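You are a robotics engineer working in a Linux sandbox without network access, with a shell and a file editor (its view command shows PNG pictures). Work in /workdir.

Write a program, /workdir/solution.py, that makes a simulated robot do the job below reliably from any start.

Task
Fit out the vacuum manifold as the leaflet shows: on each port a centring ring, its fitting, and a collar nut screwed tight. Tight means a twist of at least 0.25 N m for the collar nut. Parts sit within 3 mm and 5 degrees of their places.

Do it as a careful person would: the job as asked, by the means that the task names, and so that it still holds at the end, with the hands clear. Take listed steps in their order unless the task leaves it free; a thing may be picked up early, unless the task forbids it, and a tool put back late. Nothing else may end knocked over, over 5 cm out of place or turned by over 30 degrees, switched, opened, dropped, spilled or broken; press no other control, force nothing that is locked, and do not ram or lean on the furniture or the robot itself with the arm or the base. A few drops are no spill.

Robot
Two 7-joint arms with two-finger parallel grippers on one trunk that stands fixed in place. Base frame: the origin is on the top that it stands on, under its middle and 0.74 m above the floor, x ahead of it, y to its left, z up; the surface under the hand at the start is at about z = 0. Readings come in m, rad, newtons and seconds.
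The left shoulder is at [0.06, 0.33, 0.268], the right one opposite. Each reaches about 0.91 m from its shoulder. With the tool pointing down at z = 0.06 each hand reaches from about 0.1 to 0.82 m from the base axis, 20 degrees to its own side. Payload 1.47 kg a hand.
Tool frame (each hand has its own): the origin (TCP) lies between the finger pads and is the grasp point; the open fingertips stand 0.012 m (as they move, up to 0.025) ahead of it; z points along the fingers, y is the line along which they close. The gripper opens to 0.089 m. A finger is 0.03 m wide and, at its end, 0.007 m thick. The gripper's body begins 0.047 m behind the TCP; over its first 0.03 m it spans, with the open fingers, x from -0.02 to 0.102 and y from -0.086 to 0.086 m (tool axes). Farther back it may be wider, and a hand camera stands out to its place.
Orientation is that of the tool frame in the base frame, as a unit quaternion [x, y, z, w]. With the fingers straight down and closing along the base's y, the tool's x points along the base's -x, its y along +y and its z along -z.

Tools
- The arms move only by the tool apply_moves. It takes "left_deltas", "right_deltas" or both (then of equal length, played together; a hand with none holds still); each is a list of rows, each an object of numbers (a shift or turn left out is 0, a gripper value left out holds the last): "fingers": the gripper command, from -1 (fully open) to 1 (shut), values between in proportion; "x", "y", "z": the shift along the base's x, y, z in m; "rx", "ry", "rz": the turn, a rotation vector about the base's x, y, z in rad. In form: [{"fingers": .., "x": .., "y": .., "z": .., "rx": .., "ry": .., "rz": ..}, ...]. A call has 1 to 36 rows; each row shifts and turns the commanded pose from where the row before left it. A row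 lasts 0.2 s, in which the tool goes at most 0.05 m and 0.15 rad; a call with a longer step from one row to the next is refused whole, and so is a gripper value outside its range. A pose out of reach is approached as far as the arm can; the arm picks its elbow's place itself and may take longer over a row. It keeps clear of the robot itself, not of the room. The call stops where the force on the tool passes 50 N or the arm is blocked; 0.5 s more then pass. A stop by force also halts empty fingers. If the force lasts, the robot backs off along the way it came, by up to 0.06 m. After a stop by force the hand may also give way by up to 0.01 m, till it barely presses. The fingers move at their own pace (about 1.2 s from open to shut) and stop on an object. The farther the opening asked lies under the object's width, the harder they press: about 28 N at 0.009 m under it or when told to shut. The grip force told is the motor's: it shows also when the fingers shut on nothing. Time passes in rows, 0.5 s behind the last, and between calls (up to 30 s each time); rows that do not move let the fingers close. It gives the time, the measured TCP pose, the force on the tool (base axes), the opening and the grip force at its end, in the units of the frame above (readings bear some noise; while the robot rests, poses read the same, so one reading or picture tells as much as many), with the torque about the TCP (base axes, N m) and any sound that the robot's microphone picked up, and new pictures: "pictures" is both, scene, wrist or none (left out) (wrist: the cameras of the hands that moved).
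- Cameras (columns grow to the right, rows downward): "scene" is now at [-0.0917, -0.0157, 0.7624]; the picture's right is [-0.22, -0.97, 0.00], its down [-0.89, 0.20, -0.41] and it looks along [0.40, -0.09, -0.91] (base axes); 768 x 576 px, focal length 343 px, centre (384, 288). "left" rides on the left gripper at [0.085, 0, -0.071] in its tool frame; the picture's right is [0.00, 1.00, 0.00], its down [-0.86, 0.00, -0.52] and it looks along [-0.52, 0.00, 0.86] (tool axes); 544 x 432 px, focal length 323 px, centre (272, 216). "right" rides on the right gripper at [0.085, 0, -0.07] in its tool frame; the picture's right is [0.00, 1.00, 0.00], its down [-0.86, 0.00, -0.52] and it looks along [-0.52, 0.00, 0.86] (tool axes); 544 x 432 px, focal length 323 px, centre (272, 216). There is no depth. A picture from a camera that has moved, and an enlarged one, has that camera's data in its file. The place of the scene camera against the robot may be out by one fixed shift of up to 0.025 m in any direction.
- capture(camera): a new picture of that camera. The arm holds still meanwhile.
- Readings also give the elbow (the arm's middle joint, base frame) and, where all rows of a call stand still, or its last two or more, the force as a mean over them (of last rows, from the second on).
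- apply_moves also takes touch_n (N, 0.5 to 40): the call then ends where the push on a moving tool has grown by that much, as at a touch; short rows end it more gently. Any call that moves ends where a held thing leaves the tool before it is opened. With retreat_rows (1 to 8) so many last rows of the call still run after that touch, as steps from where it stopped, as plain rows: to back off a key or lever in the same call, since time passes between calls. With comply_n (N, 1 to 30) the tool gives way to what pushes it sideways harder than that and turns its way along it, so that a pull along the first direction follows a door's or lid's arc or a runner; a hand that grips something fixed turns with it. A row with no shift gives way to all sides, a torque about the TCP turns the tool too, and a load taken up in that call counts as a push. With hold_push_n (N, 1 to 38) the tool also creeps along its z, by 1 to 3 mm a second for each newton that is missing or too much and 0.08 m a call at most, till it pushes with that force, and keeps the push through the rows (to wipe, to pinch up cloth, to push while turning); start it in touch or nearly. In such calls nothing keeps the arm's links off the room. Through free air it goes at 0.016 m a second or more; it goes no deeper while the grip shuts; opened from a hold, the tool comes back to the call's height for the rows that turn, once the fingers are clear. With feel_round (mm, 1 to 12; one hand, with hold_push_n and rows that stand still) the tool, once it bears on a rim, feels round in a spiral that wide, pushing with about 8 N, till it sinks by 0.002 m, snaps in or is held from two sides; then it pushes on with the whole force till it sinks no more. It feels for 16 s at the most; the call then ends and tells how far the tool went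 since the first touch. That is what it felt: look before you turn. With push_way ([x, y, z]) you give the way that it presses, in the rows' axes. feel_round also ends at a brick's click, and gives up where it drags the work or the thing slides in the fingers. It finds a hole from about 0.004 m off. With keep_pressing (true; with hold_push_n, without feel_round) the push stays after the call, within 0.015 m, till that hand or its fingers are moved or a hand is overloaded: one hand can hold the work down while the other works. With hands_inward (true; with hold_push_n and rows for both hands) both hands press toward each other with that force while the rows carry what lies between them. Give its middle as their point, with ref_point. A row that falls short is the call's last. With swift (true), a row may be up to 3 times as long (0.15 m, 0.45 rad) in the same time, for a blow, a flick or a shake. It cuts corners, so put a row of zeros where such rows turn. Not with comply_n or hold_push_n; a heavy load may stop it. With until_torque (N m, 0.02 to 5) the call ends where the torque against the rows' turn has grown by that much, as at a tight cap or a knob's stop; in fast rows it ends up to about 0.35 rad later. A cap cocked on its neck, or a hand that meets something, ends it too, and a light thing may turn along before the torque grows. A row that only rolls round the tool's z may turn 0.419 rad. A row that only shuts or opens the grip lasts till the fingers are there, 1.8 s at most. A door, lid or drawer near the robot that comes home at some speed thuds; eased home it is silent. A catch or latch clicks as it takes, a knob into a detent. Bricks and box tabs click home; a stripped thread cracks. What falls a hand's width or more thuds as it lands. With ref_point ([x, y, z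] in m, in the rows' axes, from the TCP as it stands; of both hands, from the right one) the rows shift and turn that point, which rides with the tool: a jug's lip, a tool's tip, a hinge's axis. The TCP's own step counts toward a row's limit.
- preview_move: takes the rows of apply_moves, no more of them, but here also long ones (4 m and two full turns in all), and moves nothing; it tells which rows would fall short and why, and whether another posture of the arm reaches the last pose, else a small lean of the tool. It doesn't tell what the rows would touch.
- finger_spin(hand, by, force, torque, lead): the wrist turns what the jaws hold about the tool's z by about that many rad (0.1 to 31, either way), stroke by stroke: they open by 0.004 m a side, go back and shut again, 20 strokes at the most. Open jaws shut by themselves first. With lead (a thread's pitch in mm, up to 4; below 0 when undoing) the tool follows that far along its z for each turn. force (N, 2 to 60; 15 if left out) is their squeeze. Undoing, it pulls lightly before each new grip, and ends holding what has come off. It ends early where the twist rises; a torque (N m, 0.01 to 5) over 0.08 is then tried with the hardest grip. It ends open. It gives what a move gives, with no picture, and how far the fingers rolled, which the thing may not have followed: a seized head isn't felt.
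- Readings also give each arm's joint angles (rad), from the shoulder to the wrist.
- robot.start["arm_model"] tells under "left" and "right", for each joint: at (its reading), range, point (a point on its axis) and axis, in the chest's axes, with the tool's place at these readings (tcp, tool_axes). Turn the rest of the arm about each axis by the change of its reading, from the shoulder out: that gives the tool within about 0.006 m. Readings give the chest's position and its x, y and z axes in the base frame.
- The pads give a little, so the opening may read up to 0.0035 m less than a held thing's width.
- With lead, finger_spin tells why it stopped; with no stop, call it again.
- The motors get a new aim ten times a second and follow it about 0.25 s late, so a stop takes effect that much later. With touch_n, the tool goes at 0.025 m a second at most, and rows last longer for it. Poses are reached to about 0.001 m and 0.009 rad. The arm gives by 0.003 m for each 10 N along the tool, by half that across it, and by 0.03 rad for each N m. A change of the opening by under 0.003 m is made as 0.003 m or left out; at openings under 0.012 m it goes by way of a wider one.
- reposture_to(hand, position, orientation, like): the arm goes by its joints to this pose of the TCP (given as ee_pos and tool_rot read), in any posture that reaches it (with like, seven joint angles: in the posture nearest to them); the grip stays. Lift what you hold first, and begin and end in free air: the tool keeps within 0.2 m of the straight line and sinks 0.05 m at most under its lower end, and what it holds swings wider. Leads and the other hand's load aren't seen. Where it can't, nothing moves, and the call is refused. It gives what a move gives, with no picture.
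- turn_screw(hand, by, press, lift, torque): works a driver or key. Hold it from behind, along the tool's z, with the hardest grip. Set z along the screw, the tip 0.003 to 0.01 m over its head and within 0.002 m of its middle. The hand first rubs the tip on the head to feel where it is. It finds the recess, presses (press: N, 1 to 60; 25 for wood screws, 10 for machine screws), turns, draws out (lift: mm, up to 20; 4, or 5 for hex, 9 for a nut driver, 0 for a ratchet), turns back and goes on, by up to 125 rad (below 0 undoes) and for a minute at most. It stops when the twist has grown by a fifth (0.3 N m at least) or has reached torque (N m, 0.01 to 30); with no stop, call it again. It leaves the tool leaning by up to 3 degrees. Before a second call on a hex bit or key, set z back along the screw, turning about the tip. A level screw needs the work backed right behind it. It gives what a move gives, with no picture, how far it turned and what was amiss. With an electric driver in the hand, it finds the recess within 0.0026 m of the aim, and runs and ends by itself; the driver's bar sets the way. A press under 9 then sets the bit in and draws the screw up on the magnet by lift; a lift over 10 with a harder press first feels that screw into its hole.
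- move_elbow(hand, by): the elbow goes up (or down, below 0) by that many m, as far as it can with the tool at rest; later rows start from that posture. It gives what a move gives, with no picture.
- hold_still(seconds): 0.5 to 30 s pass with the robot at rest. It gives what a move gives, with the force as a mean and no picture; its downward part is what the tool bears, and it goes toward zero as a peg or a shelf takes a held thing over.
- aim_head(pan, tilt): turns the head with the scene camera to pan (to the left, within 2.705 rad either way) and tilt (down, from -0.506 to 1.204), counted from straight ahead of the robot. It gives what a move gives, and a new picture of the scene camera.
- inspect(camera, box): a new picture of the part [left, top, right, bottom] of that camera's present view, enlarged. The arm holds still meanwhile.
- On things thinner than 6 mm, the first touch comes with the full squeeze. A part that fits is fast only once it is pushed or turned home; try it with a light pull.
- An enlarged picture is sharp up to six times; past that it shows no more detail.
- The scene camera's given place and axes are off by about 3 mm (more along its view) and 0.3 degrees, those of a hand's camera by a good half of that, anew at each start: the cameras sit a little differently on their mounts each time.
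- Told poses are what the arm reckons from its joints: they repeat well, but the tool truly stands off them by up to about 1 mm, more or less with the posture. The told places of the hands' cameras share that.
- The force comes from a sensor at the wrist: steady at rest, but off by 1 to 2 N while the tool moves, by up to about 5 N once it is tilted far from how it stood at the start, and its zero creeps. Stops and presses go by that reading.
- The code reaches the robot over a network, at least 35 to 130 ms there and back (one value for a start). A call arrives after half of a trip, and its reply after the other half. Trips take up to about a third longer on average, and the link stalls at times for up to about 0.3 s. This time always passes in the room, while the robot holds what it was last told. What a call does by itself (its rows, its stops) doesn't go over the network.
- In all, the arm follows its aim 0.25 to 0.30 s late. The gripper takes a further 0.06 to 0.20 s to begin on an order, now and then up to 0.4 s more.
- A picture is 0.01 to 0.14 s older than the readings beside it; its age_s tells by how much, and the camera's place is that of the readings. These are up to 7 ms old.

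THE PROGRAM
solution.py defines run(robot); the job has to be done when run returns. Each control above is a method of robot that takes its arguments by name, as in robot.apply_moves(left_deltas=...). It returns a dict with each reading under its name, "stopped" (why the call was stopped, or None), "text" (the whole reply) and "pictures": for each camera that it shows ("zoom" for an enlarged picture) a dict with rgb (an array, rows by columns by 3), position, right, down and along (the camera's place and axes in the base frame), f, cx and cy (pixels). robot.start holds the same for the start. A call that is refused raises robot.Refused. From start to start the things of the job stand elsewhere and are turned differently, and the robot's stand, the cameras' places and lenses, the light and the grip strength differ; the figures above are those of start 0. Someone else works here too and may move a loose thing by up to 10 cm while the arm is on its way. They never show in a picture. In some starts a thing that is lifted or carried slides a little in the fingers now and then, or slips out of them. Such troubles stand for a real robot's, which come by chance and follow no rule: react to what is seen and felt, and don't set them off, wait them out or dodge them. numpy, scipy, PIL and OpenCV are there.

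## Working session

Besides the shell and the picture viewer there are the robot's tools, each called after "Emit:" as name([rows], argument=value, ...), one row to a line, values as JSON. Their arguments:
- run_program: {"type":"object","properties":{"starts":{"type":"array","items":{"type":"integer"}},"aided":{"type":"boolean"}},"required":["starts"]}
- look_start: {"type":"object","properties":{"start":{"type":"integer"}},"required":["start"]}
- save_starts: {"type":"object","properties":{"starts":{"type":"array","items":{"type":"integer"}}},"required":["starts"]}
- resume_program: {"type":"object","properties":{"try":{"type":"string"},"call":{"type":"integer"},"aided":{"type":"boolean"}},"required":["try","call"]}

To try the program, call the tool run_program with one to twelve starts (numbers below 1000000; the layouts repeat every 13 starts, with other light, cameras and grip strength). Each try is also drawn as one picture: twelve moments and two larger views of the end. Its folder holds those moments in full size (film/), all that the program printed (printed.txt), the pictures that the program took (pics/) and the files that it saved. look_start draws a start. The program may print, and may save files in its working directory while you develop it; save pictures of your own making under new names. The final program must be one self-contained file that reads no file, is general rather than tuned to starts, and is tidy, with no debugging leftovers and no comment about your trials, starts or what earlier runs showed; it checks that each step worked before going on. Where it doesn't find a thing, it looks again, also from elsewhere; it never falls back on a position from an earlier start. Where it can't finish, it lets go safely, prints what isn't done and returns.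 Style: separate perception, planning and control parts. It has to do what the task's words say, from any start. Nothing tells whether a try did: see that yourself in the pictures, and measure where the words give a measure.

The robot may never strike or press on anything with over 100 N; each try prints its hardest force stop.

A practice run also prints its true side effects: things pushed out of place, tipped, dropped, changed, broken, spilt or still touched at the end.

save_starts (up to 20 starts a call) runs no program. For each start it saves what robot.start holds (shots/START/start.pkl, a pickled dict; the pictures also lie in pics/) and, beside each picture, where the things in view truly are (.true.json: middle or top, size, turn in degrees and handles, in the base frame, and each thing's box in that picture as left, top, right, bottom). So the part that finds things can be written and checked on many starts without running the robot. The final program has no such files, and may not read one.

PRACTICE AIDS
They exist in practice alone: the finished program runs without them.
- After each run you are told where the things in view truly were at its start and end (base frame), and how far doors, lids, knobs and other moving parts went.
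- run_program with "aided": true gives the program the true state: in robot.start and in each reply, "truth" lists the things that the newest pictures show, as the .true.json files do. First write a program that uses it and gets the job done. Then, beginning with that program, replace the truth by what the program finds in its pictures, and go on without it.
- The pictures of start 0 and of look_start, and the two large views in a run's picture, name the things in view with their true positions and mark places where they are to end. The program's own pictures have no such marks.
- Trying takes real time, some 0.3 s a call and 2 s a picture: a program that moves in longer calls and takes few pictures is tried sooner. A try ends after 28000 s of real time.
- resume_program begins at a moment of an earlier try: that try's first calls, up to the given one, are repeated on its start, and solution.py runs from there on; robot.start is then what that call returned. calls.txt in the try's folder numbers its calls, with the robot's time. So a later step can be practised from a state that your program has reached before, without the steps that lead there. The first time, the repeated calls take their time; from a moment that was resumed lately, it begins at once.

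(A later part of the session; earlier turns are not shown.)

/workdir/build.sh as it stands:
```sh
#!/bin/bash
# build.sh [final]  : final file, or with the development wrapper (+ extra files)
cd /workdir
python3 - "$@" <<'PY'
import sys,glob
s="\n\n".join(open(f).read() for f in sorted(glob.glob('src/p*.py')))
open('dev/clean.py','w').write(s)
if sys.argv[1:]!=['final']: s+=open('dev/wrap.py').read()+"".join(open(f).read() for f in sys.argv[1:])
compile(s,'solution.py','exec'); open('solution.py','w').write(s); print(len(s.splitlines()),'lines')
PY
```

```bash
cd /workdir && cat src/p2_planning.py src/p3_control.py
```

```text
# ======================================================================================
# Planning: where a hand should go, and by which way
# ======================================================================================

DOWN = np.diag([-1.0, 1.0, -1.0])
YAWS = np.linspace(0, 2 * np.pi, 36, endpoint=False)
JAW_PLAY = 0.014  # how much wider than a part the fingers open round it
WELL_HELD = 0.15  # the most by which a load that is to be fitted may lean in the hand
ASKEW = 0.5  # from this share of its axis along their line on, the jaws do not turn a part square
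TOTTER, LYING = 0.2, 1.6  # tilts from which a part that is let go settles on its foot, and on its side
HOVER = 0.05  # the gap through which the camera sees a port past the held part
WRIST_LENGTH, WRIST_OFFSET = 0.247, 0.076  # from the TCP to the wrist joint, along and across the tool
UNDERSIDE = np.concatenate([[-Z], leaning(2.3, 6), leaning(np.pi / 2, 6)])


class Reach:
    """One arm's workspace. A stance is a tool pose as seen from the shoulder: azimuth, radius,
    height, two leans and the roll, which is zero when the camera points outward."""

    def __init__(self, shoulder):
        self.shoulder, self.outward = shoulder, np.sign(shoulder[1])

    def pose(self, stance):
        azimuth, radius, height, *lean, roll = stance
        return Pose(level(self.shoulder) + radius * heading(azimuth) + Z * height,
                    turn(Z * azimuth) @ turn((*lean, 0)) @ turn(Z * (np.pi + roll)) @ DOWN)

    def stance(self, pose, roll_near=0.0):
        offset = level(pose.p - self.shoulder)
        attitude = turn(-Z * bearing(offset)) @ pose.R
        lean = swing(-Z, attitude[:, 2])
        roll = roll_near + wrap(bearing(lean.T @ attitude[:, 0]) - roll_near)
        return np.array([bearing(offset), norm(offset), pose.p[2], *rotation_vector(lean)[:2], roll])

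    def stretch(self, point, axis=-Z):
        """0 with the elbow at ease, 1 with the arm straight or as folded as it goes with the elbow up."""
        wrist = point - WRIST_LENGTH * axis - self.shoulder
        span = np.hypot(wrist @ axis, norm(np.cross(wrist, axis)) - WRIST_OFFSET)
        return np.maximum((0.44 + 0.25 * axis[2] - span) / 0.08, (span - 0.575) / 0.05).clip(0)

    def strain(self, pose):
        """The cost of a pose near the ends of the joints; infinite beyond them."""
        worst = max(self.stretch(pose.p, pose.axis), (abs(self.stance(pose)[5]) - 2.1) / 0.65)
        return 0.5 * worst ** 2 if worst < 1 else np.inf

    def serves(self, part):
        """Whether the arm can work at ease over this part."""
        return self.stretch(part.middle + Z * 0.1) < 0.45

    def limbs(self, pose):
        """Points on the underside of the wrist and the forearm at this tool pose, with the elbow up."""
        cuff = pose.p - np.outer((0.19, WRIST_LENGTH), pose.axis)
        wrist = cuff[1] + WRIST_OFFSET * np.cross(unit(np.cross(pose.axis, self.shoulder - cuff[1])), pose.axis)
        elbow = self.shoulder + 0.35 * level(cuff[1] - self.shoulder) + 0.23 * Z
        forearm = wrist + np.outer((0, 0.25, 0.5), elbow - wrist)
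        return np.concatenate([*(cuff[:, None] + 0.05 * UNDERSIDE), *(forearm[:, None] + 0.065 * UNDERSIDE)])

    def resting_place(self, roll):
        return self.pose((self.outward * 0.9, 0.3, 0.36, 0, 0, np.clip(roll, -1.5, 1.5)))


@lru_cache
def gripper_points(opening):
    """Points all over the gripper, in the tool frame."""
    points = []
    for boxes, spacing in ((finger_boxes(opening), 0.016), (BODY_BOXES, 0.027)):
        for low, high in boxes:
            shares = grid(*[np.linspace(0, 1, int(side / spacing) + 2) for side in abs(high - low)])
            points.append(low + shares[(shares % 1 == 0).any(1)] * (high - low))
    return np.concatenate(points)


class Room:
    """The obstacles at one moment: known solids, and the space that was never seen to be free."""

    def __init__(self, scene, more_blocks=()):
        self.map, self.blocks = scene.map, [*scene.blocks(), *ROBOT_STAND, *more_blocks]

    def gap(self, points, target=None):
        """How near the points come to a known solid other than the target part and its port."""
        def spared(block):
            return target and block.radius and norm(level(block.middle - target.middle)) < 0.015

        return min(block.distance(points).min() for block in self.blocks if not spared(block))

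    def hazard(self, reach, pose, hand, wanted_gap, target=None):
        """The cost of what the hand's points and the limbs, which feel no touch, may meet at this pose."""
        hand, limbs = pose @ hand, reach.limbs(pose)
        gap = self.gap(hand, target)
        if limbs[:, 2].min() < 0.16:
            gap = min([gap] + [block.distance(limbs).min() for block in self.blocks if block not in ROBOT_STAND])
        if gap < 0.002 or min(hand[:, 2].min(), limbs[:, 2].min()) < 0.001:
            return np.inf
        (own, other), both = SHOULDERS[::int(reach.outward)], np.r_[hand, limbs]
        crowding = max(0.0, -own.distance(hand).min(), 0.02 - other.distance(both).min())
        clearance = self.map.clearance(both)
        return 3 * max(0.0, 1 - gap / wanted_gap) ** 2 + 3 * max(0.0, 1 - clearance / 0.025) ** 2 + 15 * crowding

    def elbow_room(self):
        """For each cell of the map, how far off the nearest thing is; tall things count as nearer."""
        cells, unseen = self.map.cells, self.map.distances
        known = [block.distance(cells + Z * block.pose.p[2]) for block in self.blocks]
        return np.min([unseen[..., 0], unseen[..., 15] - 0.05, *known], 0)


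@dataclass(eq=False)
class Goal:
    """A pose for an arm's tool, entered in a straight line from a stand-off, to work on a target."""
    arm: "Arm"
    pose: Pose
    standoff: Pose
    opening: float
    cost: float = 0.0
    target: Part = None


def ranked(goals, room, shunned, tries=24, dearest=np.inf):
    """The feasible goals, best first; those like a shunned pose or an earlier goal come later."""
    places, attitudes = np.array([goal.pose.p for goal in goals]), np.array([goal.pose.R for goal in goals])

    def resemblance(pose):
        return np.exp(-(norm(places - pose.p) / 0.05) ** 2 - 8 * np.sum((attitudes - pose.R) ** 2, (1, 2)))

    def difficulty(goal):
        reach, way = goal.arm.reach, np.linspace(0, goal.standoff.p - goal.pose.p, 4)
        strain = max(reach.strain(goal.pose), reach.strain(goal.standoff))
        if np.isinf(strain):
            return strain
        swept = np.concatenate(gripper_points(goal.opening) + (way @ goal.pose.R)[:, None])
        roll = abs(reach.stance(goal.pose)[5] - goal.arm.stance[5])
        hidden = goal.target and room.gap(np.linspace(goal.pose @ goal.arm.camera.pose.p, goal.target.pose.p, 15), goal.target) < 0.008
        return strain + 0.03 * roll + 0.5 * bool(hidden) + room.hazard(reach, goal.pose, swept, 0.013, goal.target)

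    costs = np.array([goal.cost for goal in goals], float) + 2 * sum(resemblance(pose) for pose in shunned)
    rated = set()
    while tries and costs.min() < dearest:
        best = costs.argmin()
        if best in rated:
            yield goals[best]
            costs += resemblance(goals[best].pose)
            costs[best], tries = np.inf, tries - 1
        else:
            rated.add(best)
            costs[best] += difficulty(goals[best])


def plan_route(reach, start, pose, room, hand, slanted):
    """Poses that lead up, round the shoulder and down to `pose`, as low as is safe; or None.

    The hand rises and sinks on the spot, or, on a slanted route, while it goes.
    """
    end = reach.stance(pose)
    change = end - start
    steps = np.max(abs(change) * ((start[1] + end[1]) / 0.06, 1 / 0.03, 0, 10, 10, 1 / 0.27))
    shares = np.linspace(0, 1, min(int(steps) + 2, 26))
    timings = [shares, ramp(shares, 0, 0.4), ramp(shares, 0.6, 1)]
    best, least = None, np.inf
    for lift, outward, rolling in itertools.product(np.arange(0, 0.3, 0.04), range(3), range(3)):
        height = max(start[2], end[2]) + lift
        cost = 4 * lift + 0.1 * (outward > 0) + 0.1 * (rolling > 0)
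        if cost >= least or height > 0.45:
            continue
        progress = np.stack([timings[k] for k in (0, outward, 0, outward, outward, rolling)], 1)
        cruise = start + progress * change
        cruise[:, 2] = np.interp(shares, (0, 0.5, 0.6, 1), (start[2], height, height, end[2])) if slanted else height
        rise = np.linspace(start, cruise[0], int((cruise[0, 2] - start[2]) / 0.03) + 1)[1:]
        sink = np.linspace(end, cruise[-1], int((cruise[-1, 2] - end[2]) / 0.03) + 1)[1:]
        for stance in (*cruise[1:-1], *rise, *sink):
            tool = reach.pose(stance)
            cost += room.hazard(reach, tool, hand, 0.025) + 20 * max(0, reach.stretch(tool.p, tool.axis) - 0.9)
            if cost >= least:
                break
        else:
            best, least = [reach.pose(stance) for stance in cruise] + [pose], cost
    return best


def kept_low(route, height, reach, room, hand):
    """The route begun at this height and raised only where it must be, so that a load has no long way to fall."""
    def lowered(pose):
        return pose.shifted(Z * min(0.0, height - pose.p[2]))

    def clear(pose):
        points = np.r_[pose @ hand, reach.limbs(pose)]
        return room.gap(points) > 0.02 and room.map.clearance(points) > 0.035

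    poses = []
    for pose, following in zip(route, route[1:]):
        while height < following.p[2] and not clear(lowered(following)):
            height += 0.01
        poses.append(lowered(pose))
    return poses + route[-1:]


def righting_cost(axis):
    """The cost of getting a part upright that is gripped with this axis in the tool frame.

    The hand can lean less far toward its camera than away from it; what is then left takes further grips.
    """
    slant, skew, most = abs(axis[1]), angle_between(axis, -Z), 1.05 if axis[0] > 0 else 0.7
    if slant > ASKEW:
        return 12 - 2 * slant
    further_grips = np.ceil(max(0.0, skew - most - TOTTER) / (LYING - TOTTER))
    return 6 * slant + (skew > WELL_HELD) + 2 * min(skew, most) + 5 * further_grips


def grasps(part, arm, cost=0.0):
    """All ways for the arm to grip the part; the best go squarely across its waist."""
    axis, top = part.pose.axis, max(SENSOR.height, part.hull[:, 2].max())
    yaws = YAWS if abs(axis[2]) > 0.98 else bearing(axis) + YAWS[::2]
    leans = (-0.1, 0.1, *np.linspace(-1, 1, 9)) if part.tilt < TOTTER else np.linspace(-1, 1, 17)
    for yaw, lean in itertools.product(yaws, leans):
        attitude = turn(Z * yaw) @ DOWN @ turn(Y * lean)
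        effort = 2 * abs(lean) + righting_cost(axis @ attitude)
        for pose, lowest, opening, penalty in holds(part, attitude):
            for retreat in [Z, pose.axis / pose.axis[2]] if lean else [Z]:
                yield Goal(arm, pose, pose.shifted((top + 0.015 - lowest) * retreat), opening, cost + effort + penalty, part)


def holds(part, attitude):
    """Tool poses round the part in this attitude, each with the fingers' lowest height, their opening and a cost.

    For lack of room the fingers may open less wide and sit higher up or off the middle.
    """
    shape, axis, hull = part.shape, part.pose.axis, part.hull
    slant, inverted, tip = abs(axis @ attitude[:, 1]), axis[2] < -0.9, fingertip(shape.width)
    centre = part.middle if inverted or slant > ASKEW else part.pose @ shape.waist
    width = 2 * np.max(abs((hull - centre) @ attitude[:, 1])) if inverted or slant > 0.2 else shape.width
    corners = np.array([(-FINGER_HALF_WIDTH, 0, tip), (FINGER_HALF_WIDTH, 0, tip)]) @ attitude.T
    usual = 0.008 * np.clip(4 * attitude[2, 0], -1, 1)
    for aside, penalty in ((usual, 0), (usual, 1), (-0.008, 2), (0.008, 2), (0, 1.5)):
        point = centre + attitude @ (aside, 0, shape.overlap - tip)
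        if slant < ASKEW:  # clear of a fitting's flange
            point += axis * max(0.0, np.max((centre - point - corners) @ axis) - 0.016)
        lowest = point[2] + corners[:, 2].min()
        rise = max(0.0, 0.0025 - lowest, (penalty == 1) * min(0.008 * axis[2], hull[:, 2].max() - lowest - 0.011))
        if -rise * attitude[2, 2] < shape.overlap - 0.001:
            yield Pose(point + Z * rise, attitude), lowest + rise, width + JAW_PLAY / (2 if penalty else 1), penalty


def hemmed_in(scene, arms, shunned):
    """The loose parts that a hand can get at now, but hardly once the ports are built up."""
    towers = scene.manifold.towers(finished=True)

    def within_reach(part, blocks):
        return any(ranked([goal for arm in arms for goal in grasps(part, arm)], Room(scene, blocks), shunned, dearest=4))

    return [part for part in scene.loose if min(block.distance(part.middle) for block in towers) < 0.1
            and not within_reach(part, towers) and within_reach(part, ())]


def holding(load, yaw, spot, tilt=0.0):
    """The tool pose at which the load stands on this spot, with only this much of its tilt left."""
    righting = rotation_vector(swing(load.pose.axis, -Z))
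    attitude = turn(Z * yaw) @ DOWN @ turn(righting - tilt * unit(righting))
    return Pose(spot - level(attitude @ load.middle) - Z * np.min(load.hull @ attitude[2]), attitude)


def placings(arm, load, home, below):
    """All ways for the arm to bring a load home on a port, over the part below."""
    rise = below.hull[:, 2].max() + HOVER - home.pose.p[2]
    poses = [holding(load, yaw, home.pose.p) for yaw in YAWS]
    return [Goal(arm, pose, pose.shifted(Z * rise), load.shape.width + JAW_PLAY, target=home) for pose in poses]


def set_downs(arm, room, taker):
    """Ways for the arm to put its load on a free spot, where `taker` can grip it or stand it up."""
    load, cells, goals = arm.load, room.map.cells, []
    opening = max(load.shape.width, arm.opening) + JAW_PLAY
    hand = gripper_points(opening)
    tilts = [0, TOTTER] if abs(load.pose.axis[1]) < ASKEW else []
    if angle_between(load.pose.axis, -Z) > 0.5:
        tilts.append(LYING)
    merit = (np.minimum(room.elbow_room(), 0.09) - 0.1 * norm(cells - level(arm.tool.p))
             - 0.1 * arm.reach.stretch(cells) - 0.1 * taker.reach.stretch(cells)
             - 0.5 * np.max([0.16 - block.distance(cells + Z * 0.1) for block in ROBOT_STAND], 0).clip(0))

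    def regrip_cost(laid):
        regrips = [Pose(laid @ load.shape.waist + Z * 0.02, turn(Z * (bearing(laid.axis) + yaw)) @ DOWN @ turn(Y * lean))
                   for yaw, lean in ((0, 0.9), (np.pi, -0.6))]
        return min(5, *(taker.reach.strain(pose) + room.hazard(taker.reach, pose, hand, 0.013) for pose in regrips))

    for _ in range(5):
        spot = cells.reshape(-1, 3)[merit.argmax()]
        for yaw, tilt in itertools.product(YAWS, tilts):
            pose = holding(load, yaw, spot, tilt)
            fall = np.clip(0.004 - np.min(pose @ hand @ Z), 0, 0.015) * (tilt > 0)
            cost = 4 * tilt + 100 * fall + 6 * max(0.0, angle_between(pose.axis, -Z) - 0.9) - 10 * merit.max()
            if tilt == LYING:
                cost += regrip_cost(pose @ load.pose)
            goals.append(Goal(arm, pose.shifted(Z * fall), pose.shifted(Z * 0.06), opening, cost))
        merit[norm(cells - spot) < 0.07] = -np.inf
    return goals


def vantages(arm, bench_map, chance, cost):
    """The arm's best places to look from, for a thing that has this chance of being on each cell."""
    cells, chance = bench_map.cells[::2, ::2], chance[::2, ::2] / chance[::2, ::2].sum()
    open_pixels, goals = arm.camera.past_fingers(Pose(np.zeros(3)), FULL_OPENING), []
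    for stance in grid(np.arange(-4, 5) * 0.3, (0.27, 0.36, 0.45), (0.22, 0.33), [0], [0], np.arange(-2, 3) * 1.1):
        pose = arm.reach.pose(stance)
        camera = replace(arm.camera, pose=pose @ arm.camera.pose)
        gain = chance[bench_map.in_sight(camera, open_pixels, cells)].sum()
        goals.append(Goal(arm, pose, pose, FULL_OPENING, cost - 0.5 * np.log(gain + 1e-6)))
    return sorted(goals, key=lambda goal: goal.cost)[:150]


def overlooks(arm, point, height, roll):
    """Poses over this point, with a roll as near as may be to the one asked."""
    azimuth, radius = arm.reach.stance(Pose(point, DOWN))[:2]
    for change in np.arange(-4, 5) * 0.2:
        pose = arm.reach.pose((azimuth, radius, height, 0, 0, roll + change))
        yield Goal(arm, pose, pose, FULL_OPENING, abs(change))
# ======================================================================================
# Control: one arm with its gripper and its camera
# ======================================================================================

class Mishap(Exception):
    """A step did not work out; it may be tried again."""


class Arm:
    """Drives one arm. `aim` is the pose last commanded, `load` the held part in the tool frame
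    and `span` its width between the fingers."""

    def __init__(self, robot, side):
        self.robot, self.side, self.eye = robot, side, Eye()
        self.load, self.span = None, 0.0
        start = robot.start
        self.reach = Reach(np.add(start["arm_model"][side]["point"][0], start["chest position"]))
        self.read(start)
        self.aim = self.tool
        camera = self.eye.view(start["pictures"][side], self.tool, self.opening).camera
        self.camera = replace(camera, pose=self.tool.inverse() @ camera.pose)

    def read(self, reply):
        """Take over a reply's readings; gives what the arm leant on or why it stopped, if it did."""
        def reading(name):
            return np.array(reply[f"{self.side}_{name}"], float)

        self.tool = Pose(reading("ee_pos"), Rotation.from_quat(reading("tool_rot")).as_matrix())
        self.joints, self.elbow, self.force = reading("joint angles"), reading("elbow"), reading("ft_force")
        self.stance = self.reach.stance(self.tool, self.reach.outward * self.joints[6])
        self.opening, self.squeeze = float(reading("opening")), float(reading("gripper_force"))
        return next((key for key in reply if "leant on" in key), reply["stopped"] or "")

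    @property
    def held(self):
        """The load in the base frame."""
        return Part(self.load.shape, self.tool @ self.load.pose)

    def look(self):
        reply = self.robot.capture(camera=self.side)
        return self.eye.view(reply["pictures"][self.side], self.tool, self.opening)

    def magnify(self, points):
        """An enlarged view that takes in these points."""
        pixels = self.camera.project(self.tool.inverse() @ points)
        low, high, size = pixels.min(0), pixels.max(0), np.array(self.camera.size[::-1])
        half = size / 2 * np.clip(np.max((1.2 * (high - low) + 24) / size), 1 / 6, 1)
        middle = np.clip((low + high) / 2, half, size - half)
        reply = self.robot.inspect(camera=self.side, box=[round(edge) for edge in (*middle - half, *middle + half)])
        return self.eye.view(reply["pictures"]["zoom"], self.tool, self.opening, enlarged=True)

    def rows(self, poses, pace, turn_pace):
        """The rows that lead from the aim through these poses, each within the two paces."""
        rows = []
        for before, pose in zip([self.aim, *poses], poses):
            shift, spin = pose.p - before.p, rotation_vector(pose.R @ before.R.T)
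            count = int(max(norm(shift) / pace, norm(spin) / turn_pace)) + 1
            rows += [dict(zip(("x", "y", "z", "rx", "ry", "rz"), (np.r_[shift, spin] / count).tolist()))] * count
        return rows

    def can_follow(self, poses):
        try:
            reply = self.robot.preview_move(**{f"{self.side}_deltas": self.rows(poses, 1.0, 2.0)})
        except self.robot.Refused:
            return False
        return "fall short" not in reply["text"]

    def play(self, rows, **options):
        """Run the rows; tells whether a touch that was asked for ended them."""
        for first in range(0, len(rows), 36):
            reply = self.robot.apply_moves(**{f"{self.side}_deltas": rows[first:first + 36]}, **options)
            stopped = self.read(reply)
            if stopped:
                self.aim = self.tool
                if "asked" not in stopped:
                    raise Mishap(stopped)
                return True
        return False

    def move(self, poses, pace=0.048, opening=None, **options):
        """Go through the poses at so many metres a row; tells whether a touch ended the move."""
        fingers = {} if opening is None else self.finger_row(opening)
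        if self.play([row | fingers for row in self.rows(poses + poses[-1:], pace, 0.148)], **options):
            return True
        miss, skew = self.tool.p - poses[-1].p, rotation_vector(self.tool.R @ poses[-1].R.T)
        self.aim = Pose(poses[-1].p + miss / 2, turn(skew / 2) @ poses[-1].R)
        if norm(miss) > 0.006 or norm(skew) > 0.06:
            self.aim = self.tool
            raise Mishap(f"the {self.side} arm fell short of its goal")
        return False

    def settle(self, pose):
        """Edge closer to the pose while the tool stands beside it."""
        for _ in range(6):
            if norm(level(self.tool.p - pose.p)) > 0.0004:
                self.move([pose], pace=0.02)

    def rise_to(self, height, **options):
        return self.move([self.aim.shifted(Z * (height - self.aim.p[2]))], pace=0.02, **options)

    @staticmethod
    def finger_row(opening):
        return {"fingers": float(np.clip(1 - 2 * opening / FULL_OPENING, -1, 1))}

    def set_fingers(self, opening):
        """Drive the fingers to this opening or onto what is in their way; they may be slow to start."""
        for _ in range(3):
            miss = self.opening - opening
            if miss < -0.002 or (miss > 0.002 and self.squeeze < 10):
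                with suppress(Mishap):
                    self.play([self.finger_row(opening)])

    def grips(self):
        return self.squeeze > 0.6 and self.opening > self.span - 0.007

    def grips_steadily(self):
        before = self.opening
        self.read(self.robot.hold_still(seconds=0.5))
        return self.grips() and abs(self.opening - before) < 0.001

    def grip(self, part):
        """Shut the fingers on the part; a rubber ring is only nipped, so that it stays round."""
        shape, pose = part.shape, self.tool.inverse() @ part.pose
        askew = abs(pose.axis[1]) > ASKEW
        self.span = min(shape.width, shape.height) if askew else shape.width
        for _ in range(4):
            self.set_fingers(self.span - 0.0042 if shape is RING else 0)
            if self.grips_steadily():
                break
            self.set_fingers(max(self.opening, self.span) + 0.003)
        else:
            return False
        if not askew:
            pose = pose.turned(swing(pose.axis, pose.axis * (1, 0, 1)), pose @ shape.waist)
            pose = pose.shifted(-Y * (pose @ shape.waist))
        self.load = Part(shape, pose)
        return True

    def release(self, opening):
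        self.load = None
        self.set_fingers(opening)

    def raise_elbow(self):
        """Bring the elbow back over the line from the shoulder to the hand if it has sunk aside."""
        if abs(np.cross(heading(self.stance[0]), self.elbow - self.reach.shoulder)[2]) > 0.06:
            with suppress(self.robot.Refused):
                self.read(self.robot.move_elbow(hand=self.side, by=0.2))
                self.aim = self.tool

    @property
    def twisted(self):
        """Whether the shoulder has wound itself round, which leaves its first joint little room."""
        return abs(self.joints[2]) > 2.2

    def untwist(self):
        first, second, third, *rest = self.joints.tolist()
        with suppress(self.robot.Refused):
            self.read(self.robot.reposture_to(hand=self.side, position=self.tool.p.tolist(),
                                              orientation=Rotation.from_matrix(self.tool.R).as_quat().tolist(),
                                              like=[wrap(first + np.pi), -second, wrap(third + np.pi), *rest]))
            self.aim = self.tool

    def spin(self, angle, torque):
        """Screw what lies between the fingers; tells whether the twist rose to this torque."""
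        reply = self.robot.finger_spin(hand=self.side, by=angle, force=30, torque=torque,
                                       lead=float(np.sign(angle) * THREAD_PITCH * 1000))
        stopped = self.read(reply)
        self.aim = self.tool
        return "torque asked" in stopped
```

```bash
cd /workdir && cat src/p4_job.py; cat dev/wrap.py
```

```text
# ======================================================================================
# The job: rings, fittings and nuts, in the leaflet's order
# ======================================================================================

TIGHT = 0.45  # N m, with a margin over the 0.25 that is asked for
MOST_STEPS = 120


class Stuck(Exception):
    """The job cannot be finished."""


class NoWay(Mishap):
    """No hand can get to a goal."""


class Job:
    """One arm works at a time, while the other rests out of its way."""

    def __init__(self, robot):
        self.robot, self.scene = robot, Scene()
        self.arms = [Arm(robot, side) for side in ("left", "right")]
        self.arm, self.goal = None, None
        self.resting = set()
        self.shunned = []  # tool poses that were of no use for the part at hand
        self.barred = None  # likewise, an arm
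        self.unchecked = set()  # ports on which something may have changed
        self.tightened = set()

    @property
    def manifold(self):
        return self.scene.manifold

    @property
    def fitters(self):
        """The arms that can work on the manifold, less one that found no way to the port at hand."""
        arms = [arm for arm in self.arms if arm.eye.calibrated]
        return [arm for arm in arms if arm is not self.barred] or arms

    @property
    def fitter(self):
        """The arm that is to work on the manifold next."""
        return self.arm if self.arm in self.fitters else next(iter(self.fitters), None)

    def undone(self):
        if not self.manifold or not self.manifold.names:
            return ["all rings, fittings and nuts"]
        return [f"the {shape.name} on {self.manifold.names[port]}" for port, shape in self.manifold.missing()]

    def work(self):
        for self.arm in self.arms:
            self.look()
        for _ in range(MOST_STEPS):
            try:
                self.step()
            except (Mishap, self.robot.Refused) as mishap:
                print(f"Trying again: {mishap}.")
                if isinstance(mishap, NoWay):
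                    self.barred = self.fitter
                elif self.goal:
                    self.shunned.append(self.goal.pose)
                self.back_off()
            if not self.undone():
                return
        raise Stuck("too many steps went wrong")

    def step(self):
        """Do the one thing that comes next, as things now stand."""
        if not self.manifold:
            self.find_manifold()
        elif not self.manifold.names or not self.fitters:
            self.study_manifold()
        elif self.arm.load:
            self.deliver(*self.manifold.missing()[0])
        elif self.unchecked:
            self.check(min(self.unchecked))
        elif strays := [part for part in self.scene.loose if self.manifold.port_under(part) is not None]:
            self.clear_up(strays[0])
        elif awkward := hemmed_in(self.scene, self.arms, self.shunned):
            self.pick_up(awkward[:1])
        else:
            self.fetch(self.manifold.missing()[0][1])

    # ---- getting about

    def travel(self, arm, pose, opening=None, onward=()):
        """Take the arm to the pose, if there is a clear way there and on through `onward`."""
        room = Room(self.scene)
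        hand = np.unique(np.r_[gripper_points(arm.opening), gripper_points(opening or arm.opening)], axis=0)
        if arm.load:
            hand = np.r_[hand, arm.load.hull]
        arm.raise_elbow()
        routes = filter(None, (plan_route(arm.reach, arm.stance, pose, room, hand, slanted) for slanted in (False, True)))
        if arm.load:
            routes = (way for route in routes for way in (kept_low(route, arm.aim.p[2], arm.reach, room, hand), route))
        route = next((route for route in routes if arm.can_follow([*route, *onward])), None)
        if not route:
            return False
        self.resting.discard(arm)
        for blind, leg in itertools.groupby(route, lambda tool: room.map.clearance(np.r_[tool @ hand, arm.reach.limbs(tool)]) < 0.01):
            if arm.move(list(leg), 0.024 if arm.load else 0.048, opening, **{"touch_n": 8} if blind else {}):
                raise Mishap("the hand met something on its way")
        return True

    def rest(self, arm):
        if arm not in self.resting and self.travel(arm, arm.reach.resting_place(arm.stance[5])):
            self.resting.add(arm)
            if arm.twisted:
                arm.untwist()

    def approach(self, goals):
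        """Go to the stand-off of the best goal that can be reached; gives that goal."""
        refused = []
        for goal in ranked(list(goals), Room(self.scene), self.shunned):
            for arm in self.arms:
                if arm is not goal.arm or (arm.twisted and not arm.load):
                    self.rest(arm)
            self.arm, self.goal = goal.arm, goal
            if self.travel(goal.arm, goal.standoff, None if goal.arm.load else goal.opening, [goal.pose]):
                return goal
            refused.append(goal.pose)
        self.shunned += refused
        raise NoWay("there is no clear way for the hand")

    def back_off(self):
        """After a mishap, lift the hand clear and put down its load, if that is still held."""
        arm = self.arm
        with suppress(Mishap, self.robot.Refused):
            self.check_load()
            if arm.load and self.on_thread(arm.held):
                arm.release(NUT.width + JAW_PLAY)
            lowest = (arm.held.hull if arm.load else arm.tool @ gripper_points(arm.opening))[:, 2].min()
            tops = [block.hull[:, 2].max() for block in self.scene.blocks() if norm(level(block.middle - arm.tool.p)) < 0.06]
            if (lack := max([SENSOR.height, *tops]) + 0.01 - lowest) > 0:
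                arm.rise_to(arm.tool.p[2] + lack, touch_n=10)
            self.look()
            if arm.load:
                self.set_down()
        self.check_load()

    # ---- looking

    def look(self):
        view = self.arm.look().without([self.arm.held.hull] if self.arm.load else [])
        self.scene.observe(view, self.arm.magnify)
        return view

    def look_around(self, point, spread):
        """Look from where most of the unsearched bench round this point shows."""
        bench_map = self.scene.map
        chance = bench_map.unsearched * np.exp(-(norm(bench_map.cells - level(point)) / spread) ** 2)
        goals = [goal for arm in self.arms for goal in vantages(arm, bench_map, chance, 0.2 * (arm is not self.arm))]
        self.shunned.append(self.approach(goals).pose)
        self.look()

    def find_manifold(self):
        ahead = 0.35 * heading(self.robot.start["head pan, tilt"][0])
        for spread in np.linspace(0.12, 0.5, 16):
            self.look_around(next((port.middle for port in self.scene.ports if port.merit > CERTAIN), ahead), spread)
            if self.manifold:
                return
        raise Stuck("the manifold is nowhere to be seen")

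    def study_manifold(self):
        arms = [arm for arm in self.arms if all(arm.reach.serves(self.manifold.home(port, PORT)) for port in PORTS)]
        if not arms:
            raise Stuck("the manifold is out of reach")
        for arm in arms[::-1]:
            self.study_ports(arm)

    def study_ports(self, arm):
        """See the ports from all round, to read their labels and to calibrate the arm's camera."""
        manifold, sightings = self.manifold, []
        for height, roll in ((0.2, 2.1), (0.27, 0.7), (0.17, -0.7), (0.23, -2.1)):
            with suppress(NoWay):
                self.shunned.append(self.approach(overlooks(arm, manifold.pose.p, height, roll)).pose)
                view = self.look()
                manifold.read_labels(view)
                for port in PORTS:
                    seen = manifold.match(view, port, PORT)
                    if seen.merit > PLAUSIBLE and view.shows(seen.hull).all():
                        mark = manifold.pose.inverse() @ manifold.home(port, PORT).middle
                        sightings.append((view.camera.pose, mark, seen.middle))
        if len(sightings) > 2 * len(PORTS):
            manifold.pose = arm.eye.calibrate(sightings, manifold.pose)

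    def find(self, shape):
        """The loose parts of this shape, after a search for as many as should be about."""
        scene, count = self.scene, sum(wanted is shape for _, wanted in self.manifold.missing())
        for look in itertools.count():
            if len(scene.parts(shape)) >= count:
                scene.astray.pop(shape, None)
            if len(scene.parts(shape)) >= (count if look < 8 else 1):
                return scene.parts(shape)
            if look == 12:
                scene.lose(self.manifold.home(1, shape))
            if look == 30:
                raise Stuck(f"no {shape.name} is to be seen")
            if shape in scene.astray:
                self.look_around(scene.astray[shape], 0.1 + 0.02 * look)
            else:
                self.look_around(self.manifold.pose.p, 0.3 + 0.02 * look)

    def confirm(self, part, view):
        """Measure the part anew, as it may have been moved since it was last seen."""
        seen = best_match(view, part.shape, [part.pose])
        if seen.merit < PLAUSIBLE:
            self.lose(part)
            raise Mishap(f"the {part.shape.name} is no longer where it was")
        part.pose = seen.pose

    def lose(self, part):
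        """Have the part looked for, also on the ports if it was up near them."""
        self.scene.lose(part)
        if part.middle[2] > PORT_TOP and norm(level(part.middle - self.manifold.pose.p)) < 0.25:
            self.unchecked |= set(PORTS) - self.tightened

    def check_load(self):
        """Whether a load can still be felt or seen between the fingers; if not, it is given up as lost."""
        arm = self.arm
        if arm.load and not arm.grips_steadily() and find_held(arm.look(), arm.tool, arm.load, arm.opening).support < 0.7:
            self.lose(arm.held)
            arm.load = None
        return bool(arm.load)

    def check(self, port):
        """See what lies on top on the port, and whether it is home."""
        arm, manifold = self.fitter, self.manifold
        layers = manifold.layers(port)
        homes = [manifold.home(port, shape) for shape in layers[:len(manifold.stacks[port]) + 1]]
        for attempt, roll in enumerate((None, arm.stance[5], -1.5, 0.0, 1.5)):
            if roll is not None:
                self.approach(overlooks(arm, homes[0].middle, 0.21, roll))
            elif norm(level(arm.tool.p - homes[0].middle)) > 0.02 or arm.tool.p[2] < homes[-1].middle[2] + 0.06:
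                continue
            seen = manifold.uppermost(arm.magnify(np.concatenate([home.hull for home in homes])), port)
            if seen.support > 0.8 - 0.03 * attempt:
                break
        else:
            raise Stuck(f"what lies on {manifold.names[port]} cannot be made out")
        layer = layers.index(seen.shape)
        for gone in manifold.stack(port)[layer + 1:]:
            self.scene.lose(gone)
        self.scene.loose = [part for part in self.scene.loose if manifold.port_under(part) != port]
        seated = norm(seen.middle - homes[layer].middle) < 0.004 and seen.tilt < 0.04
        if seated and (seen.shape is not NUT or port in self.tightened):
            manifold.stacks[port] = layers[:layer + 1]
            self.shunned, self.barred = [], None
        else:
            manifold.stacks[port] = layers[:layer]
            self.scene.loose.append(seen)
        self.unchecked.discard(port)

    # ---- handling

    def fetch(self, shape):
        """Pick up a part of this shape, or else the one that stands in the fingers' way."""
        parts = self.find(shape)
        try:
            self.pick_up(parts)
        except NoWay:
            gaps = {other: min(norm(other.middle - part.middle) for part in parts)
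                    for other in self.scene.loose if other not in parts}
            if min(gaps.values(), default=1) > 0.08:
                raise Stuck(f"no hand can get at the {shape.name}") from None
            self.pick_up([min(gaps, key=gaps.get)])

    def pick_up(self, parts):
        """Pick up the handiest of these like parts, with an arm that can fit it if that can be done."""
        shape, planned = parts[0].shape, {part: part.middle for part in parts}
        goal = self.approach(goal for arm in self.arms for part in parts for goal in grasps(
            part, arm, (arm not in self.fitters) + 0.15 * (arm is not self.arm) + 0.2 * norm(part.middle - arm.tool.p)))
        arm, part = goal.arm, goal.target
        self.confirm(part, self.look())
        grasp, standoff = (pose.shifted(part.middle - planned[part]) for pose in (goal.pose, goal.standoff))
        if Room(self.scene).gap(grasp @ gripper_points(goal.opening), part) < 0.001:
            raise Mishap("something is in the fingers' way")
        arm.move([standoff], pace=0.02)
        arm.set_fingers(goal.opening)
        try:
            if arm.move([grasp], touch_n=5):
                raise Mishap("the hand met something on its way down")
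            if not self.scene.hides(part, arm.tool @ arm.camera.pose.p):
                self.confirm(part, arm.look())
            if not arm.grip(part):
                raise Mishap(f"the fingers did not get hold of the {shape.name}")
            if self.on_thread(part) and arm.rise_to(grasp.p[2] + 0.01, touch_n=15):
                raise Mishap("the thread still holds the nut")
            self.scene.forget(part)
        except Mishap:
            arm.release(goal.opening)
            raise
        finally:
            arm.move([standoff], pace=0.02)
        if not arm.grips() and not self.check_load():
            raise Mishap(f"the {shape.name} did not come along")

    def deliver(self, port, shape):
        """Put the load on the port if it is wanted there and well held, or else down on the bench."""
        load = self.arm.load
        if self.arm is self.fitter and load.shape is shape and angle_between(load.pose.axis, -Z) < WELL_HELD:
            self.put_on(port)
        else:
            self.set_down()

    def set_down(self):
        """Put the load on a free spot of the bench, to be gripped afresh."""
        arm = self.arm
        goal = self.approach(set_downs(arm, Room(self.scene), self.fitter))
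        if not arm.move([goal.pose.shifted(Z * 0.006)], touch_n=4):
            arm.move([goal.pose.shifted(-Z * 0.001)], pace=0.0015, touch_n=3)
        part = arm.held
        self.lose(part)
        settled = resting(part.shape, Z if part.tilt < 2 * TOTTER else part.pose.axis)
        self.scene.loose.append(Part(part.shape, settled.shifted(level(part.middle))))
        arm.release(goal.opening)
        arm.move([goal.standoff], pace=0.02)
        self.look()

    def put_on(self, port):
        """Lower the load onto the port and let go of it there."""
        arm, shape = self.arm, self.arm.load.shape
        home, below = self.manifold.home(port, shape), self.manifold.stack(port)[-1]
        hover = self.approach(placings(arm, arm.load, home, below)).standoff
        self.unchecked.add(port)
        for _ in range(3):
            if self.lower_onto(self.line_up(port, below)):
                arm.release(shape.width + JAW_PLAY)
                arm.rise_to(hover.p[2])
                return
            if arm.rise_to(hover.p[2], touch_n=8):
                break
        raise Mishap(f"the {shape.name} would not go down on its seat")

    def line_up(self, port, below):
        """Measure the load and the part that it goes on in one picture.

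        Gives that part, moved to where the port's axis most likely is, for it has some play.
        """
        arm = self.arm
        view = arm.magnify(np.concatenate([arm.held.hull, below.hull]))
        load = find_held(view, arm.tool, arm.load, arm.opening)
        if load.support < 0.6 or not arm.grips():
            raise Mishap(f"the {load.shape.name} is not properly between the fingers")
        arm.load = load
        if angle_between(load.pose.axis, -Z) > 0.2:
            raise Mishap(f"the {load.shape.name} has swung round between the fingers")
        view = view.without([arm.held.hull])
        seen = self.manifold.match(view, port, below.shape)
        if seen.merit < PLAUSIBLE or match_freely(view, seen).tilt > 0.07:
            raise Mishap(f"the {below.shape.name} does not sit as it should")
        return replace(seen, pose=seen.pose.shifted(0.4 * (below.middle - seen.middle)))

    def lower_onto(self, below):
        """Lower the load by touch until it all but rests on the part below; tells whether it got there."""
        arm, shape = self.arm, self.arm.load.shape
        attitude = swing(arm.held.pose.axis, Z) @ arm.tool.R

        def with_foot_at(height):
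            return Pose(level(below.middle) + Z * height - attitude @ arm.load.pose.p, attitude)

        def sinks_to(height, **options):
            if arm.move([with_foot_at(height)], touch_n=3, **options):
                return False
            arm.settle(with_foot_at(height))
            return True

        if not sinks_to(below.hull[:, 2].max() + 0.004):
            return False
        if shape is NUT:
            if sinks_to(PORT_TOP + 0.003):
                arm.move([with_foot_at(SEAT[NUT] + THREAD_LENGTH)], pace=0.001, touch_n=3)
            return self.on_thread(arm.held)
        sinks_to(SEAT[shape] + 0.001, pace=0.001)
        return arm.held.pose.p[2] < SEAT[shape] + 0.0028

    def on_thread(self, part):
        """Whether the part is a nut that is so far down on a port that the thread may hold it."""
        return part.shape is NUT and self.manifold.port_under(part) is not None and part.pose.p[2] < PORT_TOP + 0.015

    def clear_up(self, part):
        """Deal with a part that lies on a port and is not home: screw it down or take it off again."""
        port = self.manifold.port_under(part)
        offset = part.middle - self.manifold.home(port, part.shape).middle
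        if port in self.tightened:
            self.turn_nut(port, part, -1)
            self.scene.forget(part)
            self.pick_up([Part(NUT, self.manifold.home(port, NUT).pose.shifted(Z * THREAD_LENGTH))])
            self.set_down()
        elif part.shape is NUT and norm(level(offset)) < 0.004 and offset[2] < THREAD_LENGTH + 0.005 and part.tilt < 0.06:
            self.turn_nut(port, part, 1)
        else:
            self.pick_up([part])

    def turn_nut(self, port, nut, sense):
        """Screw the nut on this port down until it is tight, or, with sense -1, off its thread."""
        arm = self.fitter
        gripped = Part(NUT, Pose(Z * (fingertip(NUT.width) - NUT.overlap) + NUT.waist, DOWN))
        home = self.manifold.home(port, NUT)
        home.pose = home.pose.shifted(Z * np.clip((nut.middle - home.middle)[2], 0, THREAD_LENGTH))
        goal = self.approach(placings(arm, gripped, home, self.manifold.stack(port)[-1]))
        self.unchecked.add(port)
        try:
            if arm.move([goal.pose], touch_n=5):
                raise Mishap("the hand met something on its way down")
            arm.settle(goal.pose)
            self.tightened.discard(port)
            if sense < 0:
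                arm.spin(-25.0, 2 * TIGHT)
                arm.release(NUT.width + JAW_PLAY)
            elif any(arm.spin(25.0, TIGHT) for _ in range(3)):
                self.tightened.add(port)
        finally:
            arm.rise_to(goal.standoff.p[2])

    def finish(self):
        """Put down what is still held, and take both hands clear."""
        for arm in sorted(self.arms, key=lambda arm: arm is not self.arm):
            with suppress(Mishap, self.robot.Refused):
                if arm.load:
                    self.set_down()
                self.rest(arm)


def run(robot):
    job = Job(robot)
    try:
        job.work()
    except (Stuck, Mishap, robot.Refused) as reason:
        print(f"Stopped: {reason}.")
    finally:
        job.finish()
        print(f"Not done: {', '.join(job.undone())}." if job.undone() else "The manifold is fitted out.")


# ---------------- development wrapper (not part of the final file)
import pickle, time, traceback
_LOG = []; _T = [0.0]; _TRUTH = {}; _TXT = []
import builtins
def print(*a):
    s = " ".join(map(str, a)); _TXT.append(s)
    if not s.startswith(("[", " ")): builtins.print(s.replace("Trying again: ", "~").replace("stopped in row ", "")[:48] if "Traceback" not in s else s[-900:])
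def _mm(v): return np.round(np.asarray(v) * 1000, 1).tolist()
def _fmt(a):
    if isinstance(a, Part): return f"<{a.shape.name.split()[-1]} {_mm(a.pose.p)} ax{np.round(a.pose.axis, 3).tolist()} l{a.likeness:.2f} s{a.support:.2f}>"
    if isinstance(a, Shape): return a.name.split()[-1]
    if isinstance(a, Arm): return a.side
    if isinstance(a, Goal): return f"<goal {a.arm.side} {_mm(a.pose.p)} st{np.round(a.arm.reach.stance(a.pose), 2).tolist()} c{a.cost:.2f}>"
    if isinstance(a, Pose): return f"<pose {_mm(a.p)}>"
    if isinstance(a, (bool, np.bool_, int, str)) or a is None: return str(a)
    if isinstance(a, float): return f"{a:.4f}"
    if isinstance(a, (list, tuple)) and len(a) < 5: return "[" + ",".join(map(_fmt, a)) + "]"
    return "."
def _trace(owner, name, before=False, extra=None):
    f = globals().get(name) if owner is None else getattr(owner, name, None)
    if f is None: return
    def g(*a, **k):
        args = " ".join(s for s in map(_fmt, a) if s != ".")
        if before: print(f"[{_T[0]:.0f} #{len(_LOG)}] > {name} {args}")
        t = time.process_time(); r = f(*a, **k); t = time.process_time() - t
        if not before: print(f"[{_T[0]:.0f} #{len(_LOG)}]    {name} {args} -> {_fmt(r)} {extra(*a) if extra else ''}" + (f" cpu{t:.1f}" if t > 2 else ""))
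        return r
    if owner is None: globals()[name] = g
    else: setattr(owner, name, g)
def _st(arm): return f"tcp{_mm(arm.tool.p)} F{arm.force.tolist()} op{arm.opening} sq{arm.squeeze}" + (f" held{_fmt(arm.held)}" if arm.load else "")
for _n in ("pick_up", "set_down", "put_on", "turn_nut", "study_ports", "back_off", "finish", "lose"): _trace(Job, _n, True)
_trace(Job, "approach"); _trace(Job, "line_up"); _trace(Job, "lower_onto", extra=lambda j, *a: _st(j.arm))
_trace(Job, "confirm")
_trace(Arm, "grip", extra=lambda a, *b: _st(a)); _trace(Arm, "spin", extra=lambda a, *b: _st(a))
_trace(None, "find_held"); _trace(Manifold, "uppermost", extra=lambda m, v, p: f"home{_mm(m.home(p, PORT).middle[:2])}")
_trace(Eye, "calibrate", extra=lambda e, s, f: f"n{len(s)} {_mm(e.correction.p)} {_mm(rotation_vector(e.correction.R))}")
_SEEN = set()
def _news(job, *a):
    now = set(job.scene.loose); s = " ".join(["+" + _fmt(p) for p in now - _SEEN] + ["-" + _fmt(p.shape) for p in _SEEN - now])
    _SEEN.clear(); _SEEN.update(now); return s
_trace(Job, "look", extra=_news)
class _Proxy:
    def __init__(s, robot): s._r = robot; s.Refused = robot.Refused; s.start = {k: v for k, v in robot.start.items() if k != "truth"}
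    def __getattr__(s, name):
        def call(**k):
            try: r = getattr(s._r, name)(**k)
            except s.Refused as e:
                print("   REFUSED", name, e); _LOG.append((name, k, str(e))); raise
            keep = dict(r)
            if r.get("pictures"): keep["pictures"] = {c: {**p, "rgb": cv2.imencode(".png", p["rgb"])[1]} for c, p in r["pictures"].items()}
            if name != "preview_move": keep["text"] = r["text"][-400:]
            _LOG.append((name, k, keep)); _T[0] = r.get("time_s", _T[0])
            if r.get("stopped") and "as was asked" not in r["stopped"]: print(f"[{_T[0]:.0f} #{len(_LOG)}]    STOP", name, r["stopped"])
            for key in r:
                if "sound" in key or "heard" in key or key in ("fingers rolled", "strokes"): print(f"[{_T[0]:.0f} #{len(_LOG)}]      {key}: {r[key]}")
            if name == "preview_move" and "every row" not in r["text"]: print("      PREVIEW", r["text"][:230].replace("\n", " "))
            return {a: b for a, b in r.items() if a != "truth"}
        return call
_run = run
def run(robot):
    proxy = _Proxy(robot); t = time.time()
    if len(proxy.start.get("pictures") or {}) < 2: proxy.start["pictures"] = {c: robot.capture(camera=c)["pictures"][c] for c in ("left", "right")}
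    try: _run(proxy)
    except Exception: print(traceback.format_exc())
    finally:
        print(f"sim {_T[0]} real {time.time() - t:.0f} cpu {time.process_time():.0f} calls {len(_LOG)} pics {sum(n in ('capture', 'inspect') for n, _, _ in _LOG)}")
        pickle.dump((proxy.start, _LOG), open("log.pkl", "wb")); open("trace.txt", "w").write("\n".join(_TXT))
```

```bash
cd /workdir && bash build.sh && df -h . | tail -1
```

```text
1896 lines
/dev/vda        252G  6.0G   76G   8% /
```

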